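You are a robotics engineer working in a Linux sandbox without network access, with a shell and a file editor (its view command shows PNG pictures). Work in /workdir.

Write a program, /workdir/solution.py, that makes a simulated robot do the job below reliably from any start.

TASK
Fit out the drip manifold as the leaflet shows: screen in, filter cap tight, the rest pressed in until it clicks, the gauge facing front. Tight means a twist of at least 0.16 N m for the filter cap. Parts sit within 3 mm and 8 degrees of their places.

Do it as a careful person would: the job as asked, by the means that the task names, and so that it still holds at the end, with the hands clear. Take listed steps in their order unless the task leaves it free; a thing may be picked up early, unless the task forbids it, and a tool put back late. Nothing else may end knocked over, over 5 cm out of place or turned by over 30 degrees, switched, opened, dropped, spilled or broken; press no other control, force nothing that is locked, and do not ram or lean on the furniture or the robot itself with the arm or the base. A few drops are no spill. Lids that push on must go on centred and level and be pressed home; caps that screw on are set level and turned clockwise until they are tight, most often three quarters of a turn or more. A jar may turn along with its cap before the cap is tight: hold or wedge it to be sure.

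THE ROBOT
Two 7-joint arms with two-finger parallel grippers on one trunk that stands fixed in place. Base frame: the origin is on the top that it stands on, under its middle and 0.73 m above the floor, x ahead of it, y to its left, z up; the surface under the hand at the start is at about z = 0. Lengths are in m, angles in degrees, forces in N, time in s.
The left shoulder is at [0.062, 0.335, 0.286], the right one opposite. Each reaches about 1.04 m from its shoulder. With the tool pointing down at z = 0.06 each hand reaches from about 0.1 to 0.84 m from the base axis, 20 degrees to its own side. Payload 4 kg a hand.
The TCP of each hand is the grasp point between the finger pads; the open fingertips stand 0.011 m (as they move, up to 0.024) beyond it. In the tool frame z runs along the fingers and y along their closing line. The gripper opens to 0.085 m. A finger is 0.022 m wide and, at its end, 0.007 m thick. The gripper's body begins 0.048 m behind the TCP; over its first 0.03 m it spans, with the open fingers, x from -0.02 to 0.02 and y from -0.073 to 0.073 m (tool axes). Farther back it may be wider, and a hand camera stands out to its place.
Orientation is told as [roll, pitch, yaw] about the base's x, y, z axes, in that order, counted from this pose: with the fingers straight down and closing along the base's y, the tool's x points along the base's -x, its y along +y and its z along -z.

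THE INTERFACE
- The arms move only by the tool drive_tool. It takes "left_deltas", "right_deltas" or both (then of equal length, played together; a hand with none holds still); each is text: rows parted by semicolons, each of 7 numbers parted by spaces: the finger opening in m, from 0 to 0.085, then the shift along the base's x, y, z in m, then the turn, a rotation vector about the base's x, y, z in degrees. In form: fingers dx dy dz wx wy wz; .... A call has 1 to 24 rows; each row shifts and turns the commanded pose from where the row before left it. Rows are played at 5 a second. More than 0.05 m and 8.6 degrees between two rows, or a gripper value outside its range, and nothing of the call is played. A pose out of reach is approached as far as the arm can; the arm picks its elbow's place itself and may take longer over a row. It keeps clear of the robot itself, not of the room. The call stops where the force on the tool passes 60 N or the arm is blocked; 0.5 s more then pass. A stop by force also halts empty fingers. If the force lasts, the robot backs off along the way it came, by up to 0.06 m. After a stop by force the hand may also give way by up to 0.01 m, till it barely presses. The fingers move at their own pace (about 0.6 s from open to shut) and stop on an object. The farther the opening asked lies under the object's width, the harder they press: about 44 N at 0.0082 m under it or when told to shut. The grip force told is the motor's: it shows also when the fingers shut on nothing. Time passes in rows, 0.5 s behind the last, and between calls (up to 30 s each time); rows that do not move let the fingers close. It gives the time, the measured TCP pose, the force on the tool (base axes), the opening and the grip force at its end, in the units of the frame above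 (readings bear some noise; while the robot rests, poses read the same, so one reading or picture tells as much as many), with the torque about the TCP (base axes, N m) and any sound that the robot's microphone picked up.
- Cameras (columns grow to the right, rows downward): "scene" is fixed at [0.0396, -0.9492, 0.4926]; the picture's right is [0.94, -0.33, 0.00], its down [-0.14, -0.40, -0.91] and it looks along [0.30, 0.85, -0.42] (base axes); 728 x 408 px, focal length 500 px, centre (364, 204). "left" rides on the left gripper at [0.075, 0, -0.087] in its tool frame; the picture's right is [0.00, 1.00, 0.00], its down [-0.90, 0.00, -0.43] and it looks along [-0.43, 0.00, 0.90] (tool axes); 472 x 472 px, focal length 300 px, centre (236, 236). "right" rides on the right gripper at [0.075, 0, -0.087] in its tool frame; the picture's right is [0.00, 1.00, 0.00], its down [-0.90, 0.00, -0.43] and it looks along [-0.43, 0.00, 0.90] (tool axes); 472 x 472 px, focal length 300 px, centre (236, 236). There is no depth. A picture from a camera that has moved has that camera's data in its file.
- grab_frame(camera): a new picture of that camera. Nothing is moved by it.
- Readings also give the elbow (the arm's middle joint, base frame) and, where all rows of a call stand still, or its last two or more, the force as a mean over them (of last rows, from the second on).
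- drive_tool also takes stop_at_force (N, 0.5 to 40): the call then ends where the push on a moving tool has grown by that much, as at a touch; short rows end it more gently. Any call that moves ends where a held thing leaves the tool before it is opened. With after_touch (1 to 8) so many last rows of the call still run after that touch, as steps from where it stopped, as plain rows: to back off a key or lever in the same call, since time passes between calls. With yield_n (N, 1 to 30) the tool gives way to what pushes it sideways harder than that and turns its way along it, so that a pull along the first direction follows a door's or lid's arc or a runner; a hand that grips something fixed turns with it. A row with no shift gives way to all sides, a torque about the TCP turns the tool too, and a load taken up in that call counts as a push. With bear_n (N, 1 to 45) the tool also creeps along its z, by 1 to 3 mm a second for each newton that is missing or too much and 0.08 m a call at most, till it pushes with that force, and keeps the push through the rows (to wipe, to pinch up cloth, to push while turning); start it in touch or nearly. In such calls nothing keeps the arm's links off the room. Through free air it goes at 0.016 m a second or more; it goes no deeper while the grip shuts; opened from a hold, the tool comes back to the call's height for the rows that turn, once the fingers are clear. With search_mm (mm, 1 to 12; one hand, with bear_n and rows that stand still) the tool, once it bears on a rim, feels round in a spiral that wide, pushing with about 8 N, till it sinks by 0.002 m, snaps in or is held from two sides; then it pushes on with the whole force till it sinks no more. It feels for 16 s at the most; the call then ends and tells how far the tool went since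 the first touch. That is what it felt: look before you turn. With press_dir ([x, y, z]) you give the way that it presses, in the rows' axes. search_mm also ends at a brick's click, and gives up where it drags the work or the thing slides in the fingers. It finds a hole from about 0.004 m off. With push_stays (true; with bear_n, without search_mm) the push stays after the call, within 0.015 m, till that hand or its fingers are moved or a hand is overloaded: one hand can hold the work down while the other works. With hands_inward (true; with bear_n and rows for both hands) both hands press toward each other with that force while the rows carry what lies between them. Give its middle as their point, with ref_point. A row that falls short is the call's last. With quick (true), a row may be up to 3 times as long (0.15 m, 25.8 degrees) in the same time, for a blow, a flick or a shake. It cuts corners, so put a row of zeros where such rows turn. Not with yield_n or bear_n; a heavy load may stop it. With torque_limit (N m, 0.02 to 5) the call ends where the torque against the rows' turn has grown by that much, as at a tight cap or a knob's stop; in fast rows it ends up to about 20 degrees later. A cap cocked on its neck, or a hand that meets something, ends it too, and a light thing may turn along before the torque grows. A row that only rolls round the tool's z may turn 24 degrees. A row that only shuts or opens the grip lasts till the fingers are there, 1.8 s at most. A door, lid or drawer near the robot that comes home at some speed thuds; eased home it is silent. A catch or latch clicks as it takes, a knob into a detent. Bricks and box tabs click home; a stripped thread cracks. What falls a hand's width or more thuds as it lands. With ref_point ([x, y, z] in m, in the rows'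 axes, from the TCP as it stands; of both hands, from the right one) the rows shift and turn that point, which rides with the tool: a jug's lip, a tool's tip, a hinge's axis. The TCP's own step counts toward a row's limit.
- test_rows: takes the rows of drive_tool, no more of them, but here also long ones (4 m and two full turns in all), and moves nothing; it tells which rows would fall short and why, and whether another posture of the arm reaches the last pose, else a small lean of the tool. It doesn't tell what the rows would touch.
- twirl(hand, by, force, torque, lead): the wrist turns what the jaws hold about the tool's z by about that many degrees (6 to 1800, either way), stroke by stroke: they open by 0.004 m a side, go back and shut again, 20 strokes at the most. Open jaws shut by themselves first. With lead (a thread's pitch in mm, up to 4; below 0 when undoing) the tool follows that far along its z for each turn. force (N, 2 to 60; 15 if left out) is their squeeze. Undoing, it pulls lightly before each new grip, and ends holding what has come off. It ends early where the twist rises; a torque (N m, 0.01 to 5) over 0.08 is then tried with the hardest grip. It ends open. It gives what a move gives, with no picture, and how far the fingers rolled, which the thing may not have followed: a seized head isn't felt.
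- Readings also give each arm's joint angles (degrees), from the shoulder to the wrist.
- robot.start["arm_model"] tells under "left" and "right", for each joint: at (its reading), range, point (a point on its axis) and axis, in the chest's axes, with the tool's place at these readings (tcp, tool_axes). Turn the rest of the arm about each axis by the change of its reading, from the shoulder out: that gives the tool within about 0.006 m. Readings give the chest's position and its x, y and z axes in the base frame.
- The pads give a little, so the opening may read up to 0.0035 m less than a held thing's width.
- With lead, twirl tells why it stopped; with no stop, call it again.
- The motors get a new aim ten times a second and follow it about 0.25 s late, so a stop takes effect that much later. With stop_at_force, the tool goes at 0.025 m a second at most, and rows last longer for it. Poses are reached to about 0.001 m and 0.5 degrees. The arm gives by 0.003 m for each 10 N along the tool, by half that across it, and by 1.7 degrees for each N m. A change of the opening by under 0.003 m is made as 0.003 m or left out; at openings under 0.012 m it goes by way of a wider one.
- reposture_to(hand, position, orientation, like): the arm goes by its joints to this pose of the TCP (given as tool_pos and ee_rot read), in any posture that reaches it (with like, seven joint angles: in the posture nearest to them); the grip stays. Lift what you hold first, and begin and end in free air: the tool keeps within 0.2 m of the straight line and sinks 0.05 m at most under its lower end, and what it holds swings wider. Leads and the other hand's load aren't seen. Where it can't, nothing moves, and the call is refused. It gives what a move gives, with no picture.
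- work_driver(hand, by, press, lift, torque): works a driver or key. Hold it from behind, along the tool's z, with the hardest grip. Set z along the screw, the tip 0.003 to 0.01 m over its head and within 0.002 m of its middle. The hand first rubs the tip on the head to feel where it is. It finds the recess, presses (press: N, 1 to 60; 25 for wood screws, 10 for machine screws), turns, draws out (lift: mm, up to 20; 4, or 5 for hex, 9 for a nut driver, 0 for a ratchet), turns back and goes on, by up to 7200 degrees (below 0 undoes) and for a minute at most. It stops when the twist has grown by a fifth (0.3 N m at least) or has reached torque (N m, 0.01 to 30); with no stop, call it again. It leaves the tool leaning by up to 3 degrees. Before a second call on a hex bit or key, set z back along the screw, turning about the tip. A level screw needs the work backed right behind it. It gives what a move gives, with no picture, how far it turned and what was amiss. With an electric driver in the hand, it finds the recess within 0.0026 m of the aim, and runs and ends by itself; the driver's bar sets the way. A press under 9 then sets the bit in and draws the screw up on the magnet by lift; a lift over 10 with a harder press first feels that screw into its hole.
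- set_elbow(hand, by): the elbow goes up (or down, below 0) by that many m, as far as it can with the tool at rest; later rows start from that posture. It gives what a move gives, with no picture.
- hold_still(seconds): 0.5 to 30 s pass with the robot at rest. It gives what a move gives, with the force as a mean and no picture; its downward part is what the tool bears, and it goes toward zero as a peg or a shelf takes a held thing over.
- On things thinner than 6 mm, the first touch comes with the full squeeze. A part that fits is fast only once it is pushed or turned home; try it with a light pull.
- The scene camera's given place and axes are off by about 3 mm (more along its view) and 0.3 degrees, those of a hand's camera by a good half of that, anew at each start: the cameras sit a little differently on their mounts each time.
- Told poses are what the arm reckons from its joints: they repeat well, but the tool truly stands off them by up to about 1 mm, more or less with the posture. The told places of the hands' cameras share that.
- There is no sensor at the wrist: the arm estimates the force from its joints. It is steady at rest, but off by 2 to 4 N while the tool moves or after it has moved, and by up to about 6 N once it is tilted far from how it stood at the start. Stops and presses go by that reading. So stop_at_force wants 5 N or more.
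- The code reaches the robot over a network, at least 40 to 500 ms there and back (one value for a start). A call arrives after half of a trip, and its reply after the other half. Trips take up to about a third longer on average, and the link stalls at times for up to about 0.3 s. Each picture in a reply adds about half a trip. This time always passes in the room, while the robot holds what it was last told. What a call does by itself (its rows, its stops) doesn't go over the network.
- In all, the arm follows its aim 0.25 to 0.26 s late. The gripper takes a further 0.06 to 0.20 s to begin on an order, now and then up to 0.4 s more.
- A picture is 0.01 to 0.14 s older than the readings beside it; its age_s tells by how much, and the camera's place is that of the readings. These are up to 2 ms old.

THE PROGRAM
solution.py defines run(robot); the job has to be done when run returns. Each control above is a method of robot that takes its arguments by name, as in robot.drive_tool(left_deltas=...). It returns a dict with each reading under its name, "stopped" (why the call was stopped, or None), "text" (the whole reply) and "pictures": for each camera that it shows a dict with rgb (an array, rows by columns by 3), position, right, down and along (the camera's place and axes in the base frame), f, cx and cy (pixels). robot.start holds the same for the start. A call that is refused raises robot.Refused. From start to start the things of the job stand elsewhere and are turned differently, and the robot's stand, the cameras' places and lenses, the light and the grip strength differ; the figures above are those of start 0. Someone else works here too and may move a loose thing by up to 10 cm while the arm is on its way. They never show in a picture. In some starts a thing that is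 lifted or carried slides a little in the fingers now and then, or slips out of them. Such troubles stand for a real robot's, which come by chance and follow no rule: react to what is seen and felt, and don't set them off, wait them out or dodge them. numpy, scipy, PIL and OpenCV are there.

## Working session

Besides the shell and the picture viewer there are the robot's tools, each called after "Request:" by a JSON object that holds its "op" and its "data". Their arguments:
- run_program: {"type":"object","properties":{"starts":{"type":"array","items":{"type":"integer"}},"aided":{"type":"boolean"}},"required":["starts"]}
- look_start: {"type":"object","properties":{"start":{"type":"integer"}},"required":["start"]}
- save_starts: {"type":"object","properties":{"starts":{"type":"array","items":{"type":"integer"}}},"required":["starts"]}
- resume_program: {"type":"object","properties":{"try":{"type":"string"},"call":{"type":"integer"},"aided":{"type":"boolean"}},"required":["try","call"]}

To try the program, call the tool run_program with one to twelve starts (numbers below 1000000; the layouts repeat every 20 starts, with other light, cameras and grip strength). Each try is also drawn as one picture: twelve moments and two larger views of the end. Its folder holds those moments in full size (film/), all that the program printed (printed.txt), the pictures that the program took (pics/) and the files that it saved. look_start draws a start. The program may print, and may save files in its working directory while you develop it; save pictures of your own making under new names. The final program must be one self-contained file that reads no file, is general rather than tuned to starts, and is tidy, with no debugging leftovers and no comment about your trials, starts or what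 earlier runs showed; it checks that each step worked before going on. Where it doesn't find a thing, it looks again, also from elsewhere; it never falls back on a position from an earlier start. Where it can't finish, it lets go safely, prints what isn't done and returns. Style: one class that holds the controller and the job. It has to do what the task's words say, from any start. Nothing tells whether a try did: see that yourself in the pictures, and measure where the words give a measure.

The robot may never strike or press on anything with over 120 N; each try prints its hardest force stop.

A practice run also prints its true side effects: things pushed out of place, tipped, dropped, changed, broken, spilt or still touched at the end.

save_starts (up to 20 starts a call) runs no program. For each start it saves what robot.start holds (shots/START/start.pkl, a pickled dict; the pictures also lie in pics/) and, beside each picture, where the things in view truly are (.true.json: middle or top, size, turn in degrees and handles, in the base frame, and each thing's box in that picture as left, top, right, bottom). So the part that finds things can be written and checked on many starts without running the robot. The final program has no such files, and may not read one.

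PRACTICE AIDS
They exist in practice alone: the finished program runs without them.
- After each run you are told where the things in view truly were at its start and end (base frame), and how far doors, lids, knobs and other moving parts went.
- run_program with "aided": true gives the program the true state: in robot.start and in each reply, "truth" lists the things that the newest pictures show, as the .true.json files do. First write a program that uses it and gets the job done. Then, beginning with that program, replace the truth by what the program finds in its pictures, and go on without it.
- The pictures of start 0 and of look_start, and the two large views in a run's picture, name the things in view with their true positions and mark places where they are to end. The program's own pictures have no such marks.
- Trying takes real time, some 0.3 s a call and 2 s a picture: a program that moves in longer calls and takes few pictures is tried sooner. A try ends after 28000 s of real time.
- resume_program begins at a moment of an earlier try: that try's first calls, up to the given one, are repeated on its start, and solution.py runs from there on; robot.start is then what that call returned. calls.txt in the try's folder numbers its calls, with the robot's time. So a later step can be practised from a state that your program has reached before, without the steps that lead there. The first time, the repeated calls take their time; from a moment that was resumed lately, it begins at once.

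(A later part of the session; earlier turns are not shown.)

Request:
{"op": "run_program", "data": {"starts": [300,301,302,303,304,305,306,307,308,309,310,311]}}

```text
start 300: the program ran to its end; ended at 1055 s after 546 calls; force stops 0; side effects: none; picture: runs/031_start300/film.png
truly, at the start (base frame, m): drip manifold middle [0.325, -0.07, 0.043], turned -90.0 degrees; filter screen middle [0.395, 0.28, 0.04], turned -90.0 degrees; filter cap middle [0.285, 0.28, 0.025], turned -90.0 degrees; valve handle middle [0.187, 0.251, 0.009], turned 144.0 degrees; pressure gauge middle [0.405, 0.236, 0.018], turned -118.0 degrees; blue dripper middle [0.318, -0.391, 0.019], turned -40.0 degrees; green dripper middle [0.188, -0.249, 0.009], turned -139.0 degrees; black stopper middle [0.45, -0.307, 0.017], turned 8.0 degrees; yellow dripper middle [0.314, -0.328, 0.019], turned 179.0 degrees; yellow dripper middle [0.404, -0.309, 0.019], turned 64.0 degrees; blue dripper middle [0.239, -0.474, 0.019], turned -146.0 degrees; green dripper middle [0.471, -0.357, 0.019], turned -78.0 degrees; black stopper middle [0.168, -0.196, 0.008], turned 132.0 degrees; manifold leaflet middle [0.654, -0.094, 0.138], turned -91.0 degrees; manifold work board middle [0.375, -0.07, 0.012], turned -90.0 degrees
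truly, at the end (base frame, m): drip manifold middle [0.325, -0.07, 0.043], turned -90.0 degrees; filter cap middle [0.325, 0.008, 0.083], turned 1.0 degrees; valve handle middle [0.325, 0.07, 0.073], turned -90.0 degrees; pressure gauge middle [0.325, -0.058, 0.088], turned -90.0 degrees; blue dripper middle [0.29, -0.132, 0.074], turned -133.0 degrees; green dripper middle [0.36, -0.208, 0.074], turned 150.0 degrees; black stopper middle [0.29, -0.208, 0.07], turned 29.0 degrees; yellow dripper middle [0.29, -0.246, 0.074], turned -150.0 degrees; yellow dripper middle [0.36, -0.132, 0.074], turned -75.0 degrees; blue dripper middle [0.36, -0.17, 0.074], turned 60.0 degrees; green dripper middle [0.29, -0.17, 0.074], turned 120.0 degrees; black stopper middle [0.36, -0.246, 0.07], turned 180.0 degrees; blue cloth middle [0.289, -0.589, 0.017], its own corners [[0.275, -0.584, 0.001], [0.342, -0.605, 0.001], [0.406, -0.556, 0.001], [0.214, -0.534, 0.001]], 28% lying open
Setback: the cap slipped out of the fingers.
Setback: the cap was no longer where it had been seen.
Setback: the yellow slipped out of the fingers.
The manifold is fitted out.

start 301: the program ran to its end; ended at 956 s after 461 calls; force stops 0; side effects: none; picture: runs/031_start301/film.png
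truly, at the start (base frame, m): drip manifold middle [0.325, -0.07, 0.043], turned -90.0 degrees; filter screen middle [0.408, 0.296, 0.04], turned 149.0 degrees; filter cap middle [0.271, 0.296, 0.025], turned 96.0 degrees; valve handle middle [0.214, 0.191, 0.017], turned -77.0 degrees; pressure gauge middle [0.395, 0.19, 0.045], turned -90.0 degrees; blue dripper middle [0.319, -0.365, 0.019], turned -65.0 degrees; green dripper middle [0.219, -0.142, 0.018], turned 103.0 degrees; black stopper middle [0.485, -0.352, 0.017], turned -29.0 degrees; yellow dripper middle [0.275, -0.419, 0.03], turned -90.0 degrees; yellow dripper middle [0.398, -0.431, 0.018], turned -15.0 degrees; blue dripper middle [0.195, -0.463, 0.01], turned 94.0 degrees; green dripper middle [0.431, -0.274, 0.018], turned 41.0 degrees; black stopper middle [0.275, -0.372, 0.026], turned -90.0 degrees; manifold leaflet middle [0.648, -0.07, 0.138], turned -90.0 degrees; manifold work board middle [0.375, -0.07, 0.012], turned -90.0 degrees; blue cloth middle [0.289, -0.589, 0.017], its own corners [[0.275, -0.584, 0.001], [0.342, -0.605, 0.001], [0.406, -0.556, 0.001], [0.214, -0.534, 0.001]], 28% lying open
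truly, at the end (base frame, m): drip manifold middle [0.325, -0.07, 0.043], turned -90.0 degrees; filter cap middle [0.325, 0.008, 0.083], turned -157.0 degrees; pressure gauge middle [0.325, -0.058, 0.088], turned -90.0 degrees; blue dripper middle [0.29, -0.132, 0.074], turned 104.0 degrees; green dripper middle [0.36, -0.208, 0.074], turned -105.0 degrees; black stopper middle [0.29, -0.208, 0.07], turned 150.0 degrees; yellow dripper middle [0.36, -0.132, 0.074], turned 28.0 degrees; blue dripper middle [0.36, -0.17, 0.074], turned 0.0 degrees; green dripper middle [0.29, -0.17, 0.074], turned -29.0 degrees; black stopper middle [0.36, -0.246, 0.07], turned -45.0 degrees; blue cloth middle [0.289, -0.589, 0.017], its own corners [[0.275, -0.584, 0.001], [0.342, -0.605, 0.001], [0.406, -0.556, 0.001], [0.214, -0.534, 0.001]], 28% lying open
Setback: the gauge did not click and may be beside its seat.
The manifold is fitted out.

start 302: the program ran to its end; ended at 1028 s after 498 calls; force stops 0; side effects: none; picture: runs/031_start302/film.png
truly, at the start (base frame, m): drip manifold middle [0.325, 0.03, 0.043], turned -90.0 degrees; filter screen middle [0.395, 0.38, 0.04], turned -90.0 degrees; filter cap middle [0.267, 0.385, 0.025], turned 12.0 degrees; valve handle middle [0.19, 0.298, 0.008], turned -87.0 degrees; pressure gauge middle [0.395, 0.29, 0.045], turned -90.0 degrees; blue dripper middle [0.317, -0.216, 0.019], turned 41.0 degrees; green dripper middle [0.187, -0.058, 0.01], turned 139.0 degrees; black stopper middle [0.442, -0.258, 0.017], turned 89.0 degrees; yellow dripper middle [0.235, -0.052, 0.019], turned 31.0 degrees; yellow dripper middle [0.405, -0.369, 0.019], turned -10.0 degrees; blue dripper middle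 [0.214, -0.379, 0.019], turned -93.0 degrees; green dripper middle [0.438, -0.218, 0.019], turned 16.0 degrees; black stopper middle [0.314, -0.292, 0.017], turned 69.0 degrees; manifold work board middle [0.375, 0.03, 0.012], turned -90.0 degrees; blue cloth middle [0.289, -0.489, 0.017], its own corners [[0.275, -0.484, 0.001], [0.342, -0.505, 0.001], [0.406, -0.456, 0.001], [0.214, -0.434, 0.001]], 28% lying open; manifold leaflet middle [0.648, 0.03, 0.138], turned -90.0 degrees
truly, at the end (base frame, m): drip manifold middle [0.325, 0.03, 0.043], turned -90.0 degrees; filter cap middle [0.325, 0.108, 0.083], turned -179.0 degrees; pressure gauge middle [0.325, 0.042, 0.088], turned -90.0 degrees; blue dripper middle [0.29, -0.032, 0.074], turned 151.0 degrees; green dripper middle [0.36, -0.108, 0.074], turned -75.0 degrees; black stopper middle [0.36, -0.146, 0.07], turned -15.0 degrees; yellow dripper middle [0.36, -0.032, 0.074], turned 135.0 degrees; blue dripper middle [0.36, -0.07, 0.074], turned -120.0 degrees; green dripper middle [0.29, -0.07, 0.074], turned 74.0 degrees; black stopper middle [0.29, -0.108, 0.07], turned 0.0 degrees; blue cloth middle [0.289, -0.489, 0.017], its own corners [[0.275, -0.484, 0.001], [0.342, -0.505, 0.001], [0.406, -0.456, 0.001], [0.214, -0.434, 0.001]], 28% lying open
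Setback: the handle slipped out of the fingers.
Setback: the blue slipped out of the fingers.
The manifold is fitted out.

start 303: the program ran to its end; ended at 1040 s after 481 calls; force stops 0; side effects: none; picture: runs/031_start303/film.png
truly, at the start (base frame, m): drip manifold middle [0.311, 0.011, 0.041], turned 23.0 degrees; filter screen middle [0.407, 0.278, 0.04], turned 149.0 degrees; filter cap middle [0.285, 0.28, 0.025], turned -90.0 degrees; pressure gauge middle [0.395, 0.19, 0.045], turned -90.0 degrees; blue dripper middle [0.397, -0.289, 0.019], turned 34.0 degrees; green dripper middle [0.214, -0.217, 0.019], turned -133.0 degrees; black stopper middle [0.382, -0.326, 0.017], turned -174.0 degrees; yellow dripper middle [0.307, -0.406, 0.019], turned -157.0 degrees; yellow dripper middle [0.345, -0.275, 0.019], turned 86.0 degrees; blue dripper middle [0.249, -0.174, 0.019], turned -156.0 degrees; green dripper middle [0.486, -0.313, 0.019], turned 163.0 degrees; black stopper middle [0.292, -0.222, 0.017], turned 147.0 degrees; manifold leaflet middle [0.652, -0.045, 0.138], turned -90.0 degrees; manifold work board middle [0.375, -0.07, 0.012], turned -90.0 degrees; blue cloth middle [0.289, -0.589, 0.017], its own corners [[0.275, -0.584, 0.001], [0.342, -0.605, 0.001], [0.406, -0.556, 0.001], [0.214, -0.534, 0.001]], 28% lying open
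truly, at the end (base frame, m): drip manifold middle [0.311, 0.011, 0.041], turned 23.0 degrees; filter cap middle [0.238, -0.019, 0.081], turned -16.0 degrees; pressure gauge middle [0.299, 0.006, 0.086], turned 23.0 degrees; blue dripper middle [0.381, 0.003, 0.073], turned 128.0 degrees; green dripper middle [0.424, 0.097, 0.074], turned 98.0 degrees; black stopper middle [0.451, 0.032, 0.07], turned -67.0 degrees; yellow dripper middle [0.354, 0.067, 0.073], turned -66.0 degrees; yellow dripper middle [0.486, 0.047, 0.075], turned 173.0 degrees; blue dripper middle [0.389, 0.082, 0.073], turned -126.0 degrees; green dripper middle [0.416, 0.017, 0.074], turned -156.0 degrees; black stopper middle [0.459, 0.111, 0.07], turned 67.0 degrees; blue cloth middle [0.289, -0.589, 0.017], its own corners [[0.275, -0.584, 0.001], [0.342, -0.605, 0.001], [0.406, -0.556, 0.001], [0.214, -0.534, 0.001]], 28% lying open
The manifold is fitted out.

start 304: the program ran to its end; ended at 981 s after 484 calls; force stops 0; side effects: none; picture: runs/031_start304/film.png
truly, at the start (base frame, m): drip manifold middle [0.275, 0.03, 0.043], turned -90.0 degrees; filter screen middle [0.354, 0.36, 0.04], turned -100.0 degrees; filter cap middle [0.245, 0.363, 0.025], turned -114.0 degrees; pressure gauge middle [0.345, 0.29, 0.045], turned -90.0 degrees; blue dripper middle [0.407, -0.253, 0.019], turned 55.0 degrees; black stopper middle [0.374, -0.298, 0.017], turned 0.0 degrees; yellow dripper middle [0.383, -0.193, 0.019], turned 30.0 degrees; blue dripper middle [0.126, -0.091, 0.01], turned -28.0 degrees; green dripper middle [0.364, -0.363, 0.019], turned 19.0 degrees; manifold leaflet middle [0.608, 0.031, 0.138], turned -90.0 degrees; manifold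 work board middle [0.325, 0.03, 0.012], turned -90.0 degrees
truly, at the end (base frame, m): drip manifold middle [0.275, 0.03, 0.043], turned -90.0 degrees; filter cap middle [0.276, 0.108, 0.083], turned 79.0 degrees; pressure gauge middle [0.275, 0.042, 0.088], turned -90.0 degrees; green dripper middle [0.31, -0.108, 0.074], turned -120.0 degrees; black stopper middle [0.31, -0.146, 0.07], turned 30.0 degrees; yellow dripper middle [0.24, -0.146, 0.074], turned -90.0 degrees; green dripper middle [0.24, -0.07, 0.074], turned -60.0 degrees; black stopper middle [0.24, -0.108, 0.07], turned 1.0 degrees; blue cloth middle [0.239, -0.489, 0.017], its own corners [[0.225, -0.484, 0.001], [0.292, -0.505, 0.001], [0.356, -0.456, 0.001], [0.164, -0.434, 0.001]], 28% lying open
Setback: the cap slipped out of the fingers.
Setback: the green slipped out of the fingers.
Setback: the green slipped out of the fingers.
The manifold is fitted out.

start 305: the program ran to its end; ended at 1066 s after 493 calls; force stops 0; side effects: none; picture: runs/031_start305/film.png
truly, at the start (base frame, m): drip manifold middle [0.325, -0.07, 0.043], turned -90.0 degrees; filter screen middle [0.395, 0.28, 0.04], turned -90.0 degrees; filter cap middle [0.268, 0.281, 0.025], turned 127.0 degrees; pressure gauge middle [0.373, 0.238, 0.018], turned 138.0 degrees; blue dripper middle [0.425, -0.448, 0.019], turned -55.0 degrees; green dripper middle [0.196, -0.187, 0.011], turned 101.0 degrees; black stopper middle [0.476, -0.342, 0.017], turned -104.0 degrees; yellow dripper middle [0.166, -0.251, 0.009], turned 141.0 degrees; yellow dripper middle [0.465, -0.398, 0.019], turned -166.0 degrees; blue dripper middle [0.304, -0.365, 0.019], turned -93.0 degrees; green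 dripper middle [0.425, -0.34, 0.019], turned -28.0 degrees; black stopper middle [0.303, -0.418, 0.017], turned -100.0 degrees; manifold leaflet middle [0.648, -0.07, 0.138], turned -90.0 degrees; blue cloth middle [0.289, -0.589, 0.017], its own corners [[0.275, -0.584, 0.001], [0.342, -0.605, 0.001], [0.406, -0.556, 0.001], [0.214, -0.534, 0.001]], 28% lying open; manifold work board middle [0.375, -0.07, 0.012], turned -90.0 degrees
truly, at the end (base frame, m): drip manifold middle [0.325, -0.07, 0.043], turned -90.0 degrees; filter cap middle [0.325, 0.008, 0.083], turned -153.0 degrees; pressure gauge middle [0.325, -0.058, 0.088], turned -90.0 degrees; blue dripper middle [0.36, -0.17, 0.074], turned -135.0 degrees; green dripper middle [0.36, -0.208, 0.074], turned 15.0 degrees; black stopper middle [0.36, -0.246, 0.07], turned -44.0 degrees; yellow dripper middle [0.36, -0.132, 0.074], turned 136.0 degrees; yellow dripper middle [0.29, -0.246, 0.074], turned 46.0 degrees; blue dripper middle [0.29, -0.132, 0.074], turned -45.0 degrees; green dripper middle [0.29, -0.17, 0.074], turned -120.0 degrees; black stopper middle [0.29, -0.208, 0.07], turned -59.0 degrees; blue cloth middle [0.289, -0.589, 0.017], its own corners [[0.275, -0.584, 0.001], [0.342, -0.605, 0.001], [0.406, -0.556, 0.001], [0.214, -0.534, 0.001]], 28% lying open
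Setback: the handle was no longer where it had been seen.
The manifold is fitted out.

start 306: the program ran to its end; ended at 776 s after 371 calls; force stops 0; side effects: none; picture: runs/031_start306/film.png
truly, at the start (base frame, m): drip manifold middle [0.325, 0.13, 0.043], turned -90.0 degrees; filter screen middle [0.382, 0.467, 0.04], turned -179.0 degrees; filter cap middle [0.285, 0.48, 0.025], turned -90.0 degrees; valve handle middle [0.234, 0.341, 0.017], turned 79.0 degrees; pressure gauge middle [0.395, 0.39, 0.045], turned -90.0 degrees; blue dripper middle [0.391, -0.131, 0.018], turned 45.0 degrees; green dripper middle [0.225, 0.096, 0.018], turned 70.0 degrees; black stopper middle [0.414, -0.19, 0.017], turned 40.0 degrees; yellow dripper middle [0.179, -0.012, 0.01], turned -176.0 degrees; yellow dripper middle [0.422, -0.264, 0.019], turned 168.0 degrees; blue dripper middle [0.228, -0.055, 0.018], turned 1.0 degrees; green dripper middle [0.48, -0.148, 0.018], turned 37.0 degrees; black stopper middle [0.229, -0.002, 0.017], turned -36.0 degrees; manifold leaflet middle [0.654, 0.123, 0.138], turned -90.0 degrees; manifold work board middle [0.375, 0.13, 0.012], turned -90.0 degrees; blue cloth middle [0.289, -0.389, 0.017], its own corners [[0.275, -0.384, 0.001], [0.342, -0.405, 0.001], [0.406, -0.356, 0.001], [0.214, -0.334, 0.001]], 28% lying open
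truly, at the end (base frame, m): drip manifold middle [0.325, 0.13, 0.043], turned -90.0 degrees; green dripper middle [0.29, 0.03, 0.074], turned -46.0 degrees; black stopper middle [0.36, -0.046, 0.07], turned -16.0 degrees; yellow dripper middle [0.29, -0.046, 0.074], turned -120.0 degrees; blue dripper middle [0.29, 0.068, 0.074], turned -14.0 degrees; green dripper middle [0.36, -0.008, 0.074], turned -60.0 degrees; black stopper middle [0.29, -0.008, 0.07], turned -44.0 degrees; blue cloth middle [0.289, -0.389, 0.017], its own corners [[0.275, -0.384, 0.001], [0.342, -0.405, 0.001], [0.406, -0.356, 0.001], [0.214, -0.334, 0.001]], 28% lying open
The manifold is fitted out.

start 307: the program ran to its end; ended at 984 s after 458 calls; force stops 0; side effects: none; picture: runs/031_start307/film.png
truly, at the start (base frame, m): drip manifold middle [0.332, 0.045, 0.041], turned 5.0 degrees; filter screen middle [0.395, 0.28, 0.04], turned -90.0 degrees; filter cap middle [0.285, 0.28, 0.025], turned -90.0 degrees; valve handle middle [0.183, 0.264, 0.009], turned -16.0 degrees; pressure gauge middle [0.395, 0.19, 0.045], turned -90.0 degrees; blue dripper middle [0.404, -0.444, 0.018], turned -110.0 degrees; green dripper middle [0.176, -0.27, 0.01], turned 103.0 degrees; black stopper middle [0.414, -0.398, 0.017], turned -130.0 degrees; yellow dripper middle [0.212, -0.149, 0.018], turned 93.0 degrees; yellow dripper middle [0.468, -0.279, 0.018], turned -179.0 degrees; blue dripper middle [0.31, -0.462, 0.018], turned 154.0 degrees; green dripper middle [0.444, -0.474, 0.018], turned 81.0 degrees; black stopper middle [0.212, -0.2, 0.017], turned 146.0 degrees; manifold work board middle [0.375, -0.07, 0.012], turned -90.0 degrees; manifold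 leaflet middle [0.659, -0.069, 0.138], turned -90.0 degrees; blue cloth middle [0.289, -0.589, 0.017], its own corners [[0.275, -0.584, 0.001], [0.342, -0.605, 0.001], [0.406, -0.556, 0.001], [0.214, -0.534, 0.001]], 28% lying open
truly, at the end (base frame, m): drip manifold middle [0.331, 0.045, 0.041], turned 5.0 degrees; filter cap middle [0.253, 0.037, 0.081], turned -157.0 degrees; valve handle middle [0.192, 0.031, 0.07], turned -175.0 degrees; pressure gauge middle [0.319, 0.044, 0.086], turned 5.0 degrees; black stopper middle [0.503, 0.096, 0.07], turned -39.0 degrees; yellow dripper middle [0.51, 0.027, 0.074], turned 126.0 degrees; black stopper middle [0.472, 0.023, 0.069], turned -39.0 degrees; blue cloth middle [0.289, -0.589, 0.017], its own corners [[0.275, -0.584, 0.001], [0.342, -0.605, 0.001], [0.406, -0.556, 0.001], [0.214, -0.534, 0.001]], 28% lying open
Setback: the yellow was no longer where it had been seen.
Setback: the green slipped out of the fingers.
The manifold is fitted out.

start 308: the program ran to its end; ended at 1002 s after 440 calls; force stops 0; side effects: none; picture: runs/031_start308/film.png
truly, at the start (base frame, m): drip manifold middle [0.325, -0.02, 0.043], turned -90.0 degrees; filter screen middle [0.395, 0.33, 0.04], turned -90.0 degrees; filter cap middle [0.297, 0.341, 0.025], turned -2.0 degrees; valve handle middle [0.214, 0.287, 0.017], turned -53.0 degrees; pressure gauge middle [0.395, 0.24, 0.045], turned -90.0 degrees; blue dripper middle [0.32, -0.381, 0.019], turned -43.0 degrees; green dripper middle [0.178, -0.167, 0.01], turned 41.0 degrees; black stopper middle [0.457, -0.241, 0.017], turned 77.0 degrees; yellow dripper middle [0.275, -0.369, 0.03], turned -90.0 degrees; yellow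 dripper middle [0.419, -0.229, 0.019], turned -16.0 degrees; blue dripper middle [0.275, -0.416, 0.03], turned -90.0 degrees; green dripper middle [0.414, -0.361, 0.019], turned 47.0 degrees; black stopper middle [0.231, -0.118, 0.017], turned -60.0 degrees; manifold leaflet middle [0.648, -0.02, 0.138], turned -90.0 degrees; manifold work board middle [0.375, -0.02, 0.012], turned -90.0 degrees
truly, at the end (base frame, m): drip manifold middle [0.326, -0.02, 0.043], turned -90.0 degrees; filter cap middle [0.326, 0.058, 0.083], turned -90.0 degrees; pressure gauge middle [0.326, -0.008, 0.088], turned -90.0 degrees; blue dripper middle [0.29, -0.082, 0.074], turned 60.0 degrees; green dripper middle [0.36, -0.158, 0.074], turned -75.0 degrees; yellow dripper middle [0.36, -0.082, 0.074], turned 29.0 degrees; yellow dripper middle [0.29, -0.196, 0.074], turned 45.0 degrees; blue dripper middle [0.36, -0.12, 0.074], turned -143.0 degrees; green dripper middle [0.29, -0.12, 0.074], turned -59.0 degrees; black stopper middle [0.29, -0.158, 0.07], turned 123.0 degrees; blue cloth middle [0.289, -0.539, 0.017], its own corners [[0.275, -0.534, 0.001], [0.342, -0.555, 0.001], [0.406, -0.506, 0.001], [0.214, -0.484, 0.001]], 28% lying open
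Setback: the stopper was no longer where it had been seen.
The manifold is fitted out.

start 309: the program ran to its end; ended at 1003 s after 424 calls; force stops 0; side effects: none; picture: runs/031_start309/film.png
truly, at the start (base frame, m): drip manifold middle [0.321, 0.046, 0.041], turned 11.0 degrees; filter screen middle [0.415, 0.399, 0.04], turned 167.0 degrees; filter cap middle [0.285, 0.38, 0.025], turned -90.0 degrees; valve handle middle [0.234, 0.298, 0.017], turned 65.0 degrees; pressure gauge middle [0.395, 0.29, 0.045], turned -90.0 degrees; blue dripper middle [0.46, -0.317, 0.019], turned 117.0 degrees; green dripper middle [0.315, -0.377, 0.019], turned 112.0 degrees; black stopper middle [0.385, -0.323, 0.017], turned 116.0 degrees; yellow dripper middle [0.166, -0.121, 0.009], turned 176.0 degrees; yellow dripper middle [0.42, -0.338, 0.019], turned 153.0 degrees; blue dripper middle [0.304, -0.311, 0.019], turned -178.0 degrees; green dripper middle [0.342, -0.176, 0.019], turned -162.0 degrees; black stopper middle [0.182, -0.376, 0.008], turned 100.0 degrees; manifold leaflet middle [0.659, 0.036, 0.138], turned -90.0 degrees; blue cloth middle [0.289, -0.489, 0.017], its own corners [[0.275, -0.484, 0.001], [0.342, -0.505, 0.001], [0.406, -0.456, 0.001], [0.214, -0.434, 0.001]], 28% lying open; manifold work board middle [0.375, 0.03, 0.012], turned -90.0 degrees
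truly, at the end (base frame, m): drip manifold middle [0.321, 0.046, 0.041], turned 11.0 degrees; filter cap middle [0.244, 0.031, 0.081], turned 15.0 degrees; valve handle middle [0.183, 0.02, 0.07], turned -169.0 degrees; pressure gauge middle [0.309, 0.044, 0.086], turned 11.0 degrees; blue dripper middle [0.412, 0.099, 0.073], turned -94.0 degrees; green dripper middle [0.45, 0.106, 0.074], turned 100.0 degrees; black stopper middle [0.463, 0.037, 0.07], turned -49.0 degrees; yellow dripper middle [0.375, 0.092, 0.073], turned -124.0 degrees; yellow dripper middle [0.5, 0.044, 0.074], turned -19.0 degrees; green dripper middle [0.425, 0.03, 0.074], turned -109.0 degrees; black stopper middle [0.487, 0.113, 0.07], turned 10.0 degrees; blue cloth middle [0.289, -0.489, 0.017], its own corners [[0.275, -0.484, 0.001], [0.342, -0.505, 0.001], [0.406, -0.456, 0.001], [0.214, -0.434, 0.001]], 28% lying open
The manifold is fitted out.

start 310: the program ran to its end; ended at 781 s after 379 calls; force stops 0; side effects: none; picture: runs/031_start310/film.png
truly, at the start (base frame, m): drip manifold middle [0.275, 0.13, 0.043], turned -90.0 degrees; filter screen middle [0.363, 0.503, 0.04], turned -163.0 degrees; filter cap middle [0.225, 0.485, 0.025], turned -157.0 degrees; valve handle middle [0.178, 0.366, 0.017], turned -134.0 degrees; pressure gauge middle [0.345, 0.39, 0.045], turned -90.0 degrees; blue dripper middle [0.269, -0.204, 0.018], turned -40.0 degrees; black stopper middle [0.396, -0.095, 0.017], turned 108.0 degrees; yellow dripper middle [0.225, -0.219, 0.03], turned -90.0 degrees; yellow dripper middle [0.392, -0.165, 0.018], turned 86.0 degrees; blue dripper middle [0.261, -0.122, 0.018], turned -9.0 degrees; green dripper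 middle [0.41, -0.239, 0.018], turned 110.0 degrees; black stopper middle [0.167, 0.085, 0.017], turned -56.0 degrees; manifold leaflet middle [0.598, 0.13, 0.138], turned -90.0 degrees; manifold work board middle [0.325, 0.13, 0.012], turned -90.0 degrees
truly, at the end (base frame, m): drip manifold middle [0.274, 0.13, 0.043], turned -90.0 degrees; filter cap middle [0.274, 0.208, 0.083], turned 108.0 degrees; pressure gauge middle [0.274, 0.142, 0.088], turned -90.0 degrees; blue dripper middle [0.251, -0.225, 0.018], turned -40.0 degrees; blue dripper middle [0.25, -0.191, 0.018], turned -9.0 degrees; black stopper middle [0.31, -0.046, 0.07], turned -60.0 degrees; blue cloth middle [0.239, -0.389, 0.017], its own corners [[0.225, -0.384, 0.001], [0.292, -0.405, 0.001], [0.356, -0.356, 0.001], [0.164, -0.334, 0.001]], 28% lying open
Setback: the blue cannot be grasped where it is.
Setback: the blue cannot be grasped where it is.
Setback: the blue cannot be grasped where it is.
Setback: the blue cannot be grasped where it is.
Setback: the blue cannot be grasped where it is.
Setback: the blue cannot be grasped where it is.
Not done: blue at (100, 35), blue at (62, -35)

start 311: the program ran to its end; ended at 911 s after 457 calls; force stops 0; side effects: none; picture: runs/031_start311/film.png
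truly, at the start (base frame, m): drip manifold middle [0.275, 0.08, 0.043], turned -90.0 degrees; filter screen middle [0.345, 0.43, 0.04], turned -90.0 degrees; filter cap middle [0.235, 0.43, 0.025], turned -90.0 degrees; valve handle middle [0.201, 0.326, 0.017], turned 145.0 degrees; pressure gauge middle [0.345, 0.34, 0.045], turned -90.0 degrees; blue dripper middle [0.37, -0.284, 0.018], turned -24.0 degrees; green dripper middle [0.127, -0.107, 0.01], turned -81.0 degrees; black stopper middle [0.411, -0.242, 0.017], turned 77.0 degrees; yellow dripper middle [0.166, -0.329, 0.018], turned 16.0 degrees; yellow dripper middle [0.271, -0.142, 0.018], turned 92.0 degrees; blue dripper middle [0.254, -0.308, 0.02], turned 28.0 degrees; green dripper middle [0.267, -0.259, 0.018], turned 148.0 degrees; black stopper middle [0.253, -0.181, 0.017], turned 121.0 degrees; manifold leaflet middle [0.602, 0.052, 0.138], turned -89.0 degrees; manifold work board middle [0.325, 0.08, 0.012], turned -90.0 degrees
truly, at the end (base frame, m): drip manifold middle [0.275, 0.08, 0.043], turned -90.0 degrees; green dripper middle [0.31, -0.058, 0.074], turned 14.0 degrees; black stopper middle [0.31, -0.096, 0.07], turned -90.0 degrees; yellow dripper middle [0.24, -0.096, 0.074], turned -172.0 degrees; blue dripper middle [0.24, 0.018, 0.074], turned 0.0 degrees; green dripper middle [0.24, -0.02, 0.074], turned 59.0 degrees; black stopper middle [0.24, -0.058, 0.07], turned -1.0 degrees; blue cloth middle [0.239, -0.439, 0.017], its own corners [[0.225, -0.434, 0.001], [0.292, -0.455, 0.001], [0.356, -0.406, 0.001], [0.164, -0.384, 0.001]], 28% lying open
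Setback: the blue cannot be grasped where it is.
Setback: the yellow slipped out of the fingers.
Setback: the yellow was no longer where it had been seen.
The manifold is fitted out.
```

```bash
cd /workdir; cp solution.py tmp/solution_v1.py; ls runs/031_start310 runs/031_start310/film; ls runs/031_start310/pics | tail -4; python3 -c "
from PIL import Image; print(Image.open('runs/031_start310/film.png').size)"
```

```text
runs/031_start310:
calls.txt
film
film.png
pics
printed.txt
solution.py

runs/031_start310/film:
00_0s.png
01_26s.png
02_56s.png
03_80s.png
04_107s.png
05_142s.png
06_264s.png
07_330s.png
08_408s.png
09_512s.png
10_635s.png
11_781s.png
417_left.json
417_left.png
419_left.json
419_left.png
(1280, 1000)
```

View /workdir/runs/031_start310/film.png

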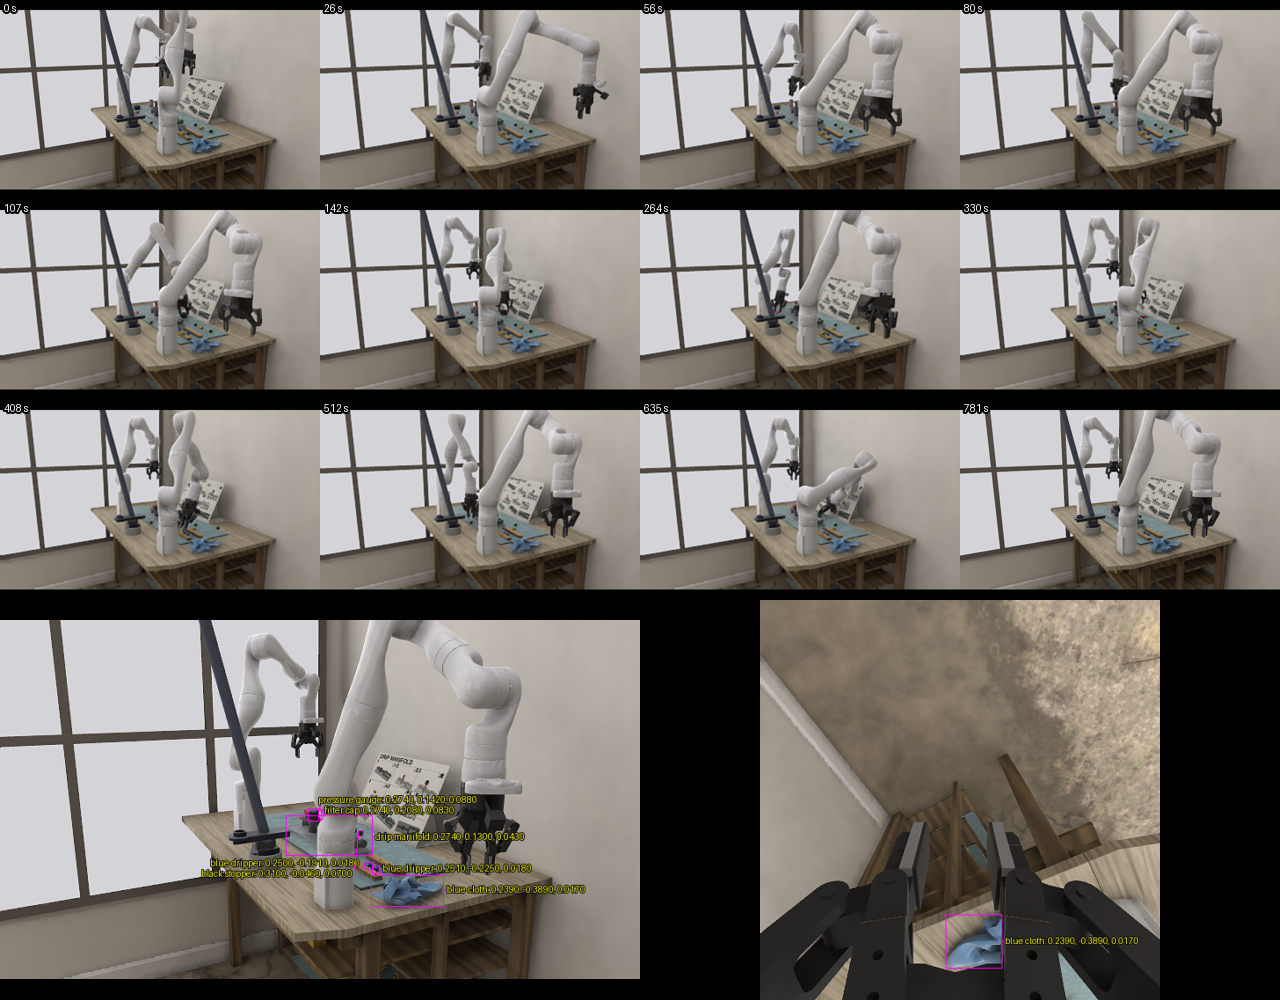

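```bash
cd /workdir; ls runs | grep 031; cmp solution.py tmp/solution_v1.py && echo same; wc solution.py
```

```text
031_start300
031_start301
031_start302
031_start303
031_start304
031_start305
031_start306
031_start307
031_start308
031_start309
031_start310
031_start311
same
 1767 11799 95819 solution.py
```

```bash
cd /workdir; for s in 301 311; do echo == $s; cat runs/031_start$s/printed.txt | cut -c1-220 | tail -40; ls runs/031_start$s; ls runs/031_start$s/pics | tail -12; done
```

```text
== 301
Setback: the gauge did not click and may be beside its seat.
The manifold is fitted out.
calls.txt
film
film.png
pics
printed.txt
solution.py
474_right.json
474_right.png
476_right.json
476_right.png
487_right.json
487_right.png
489_right.json
489_right.png
492_right.json
492_right.png
498_right.json
498_right.png
== 311
Setback: the blue cannot be grasped where it is.
Setback: the yellow slipped out of the fingers.
Setback: the yellow was no longer where it had been seen.
The manifold is fitted out.
calls.txt
film
film.png
pics
printed.txt
solution.py
479_left.json
479_left.png
481_left.json
481_left.png
485_left.json
485_left.png
488_left.json
488_left.png
490_left.json
490_left.png
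496_left.json
496_left.png
```

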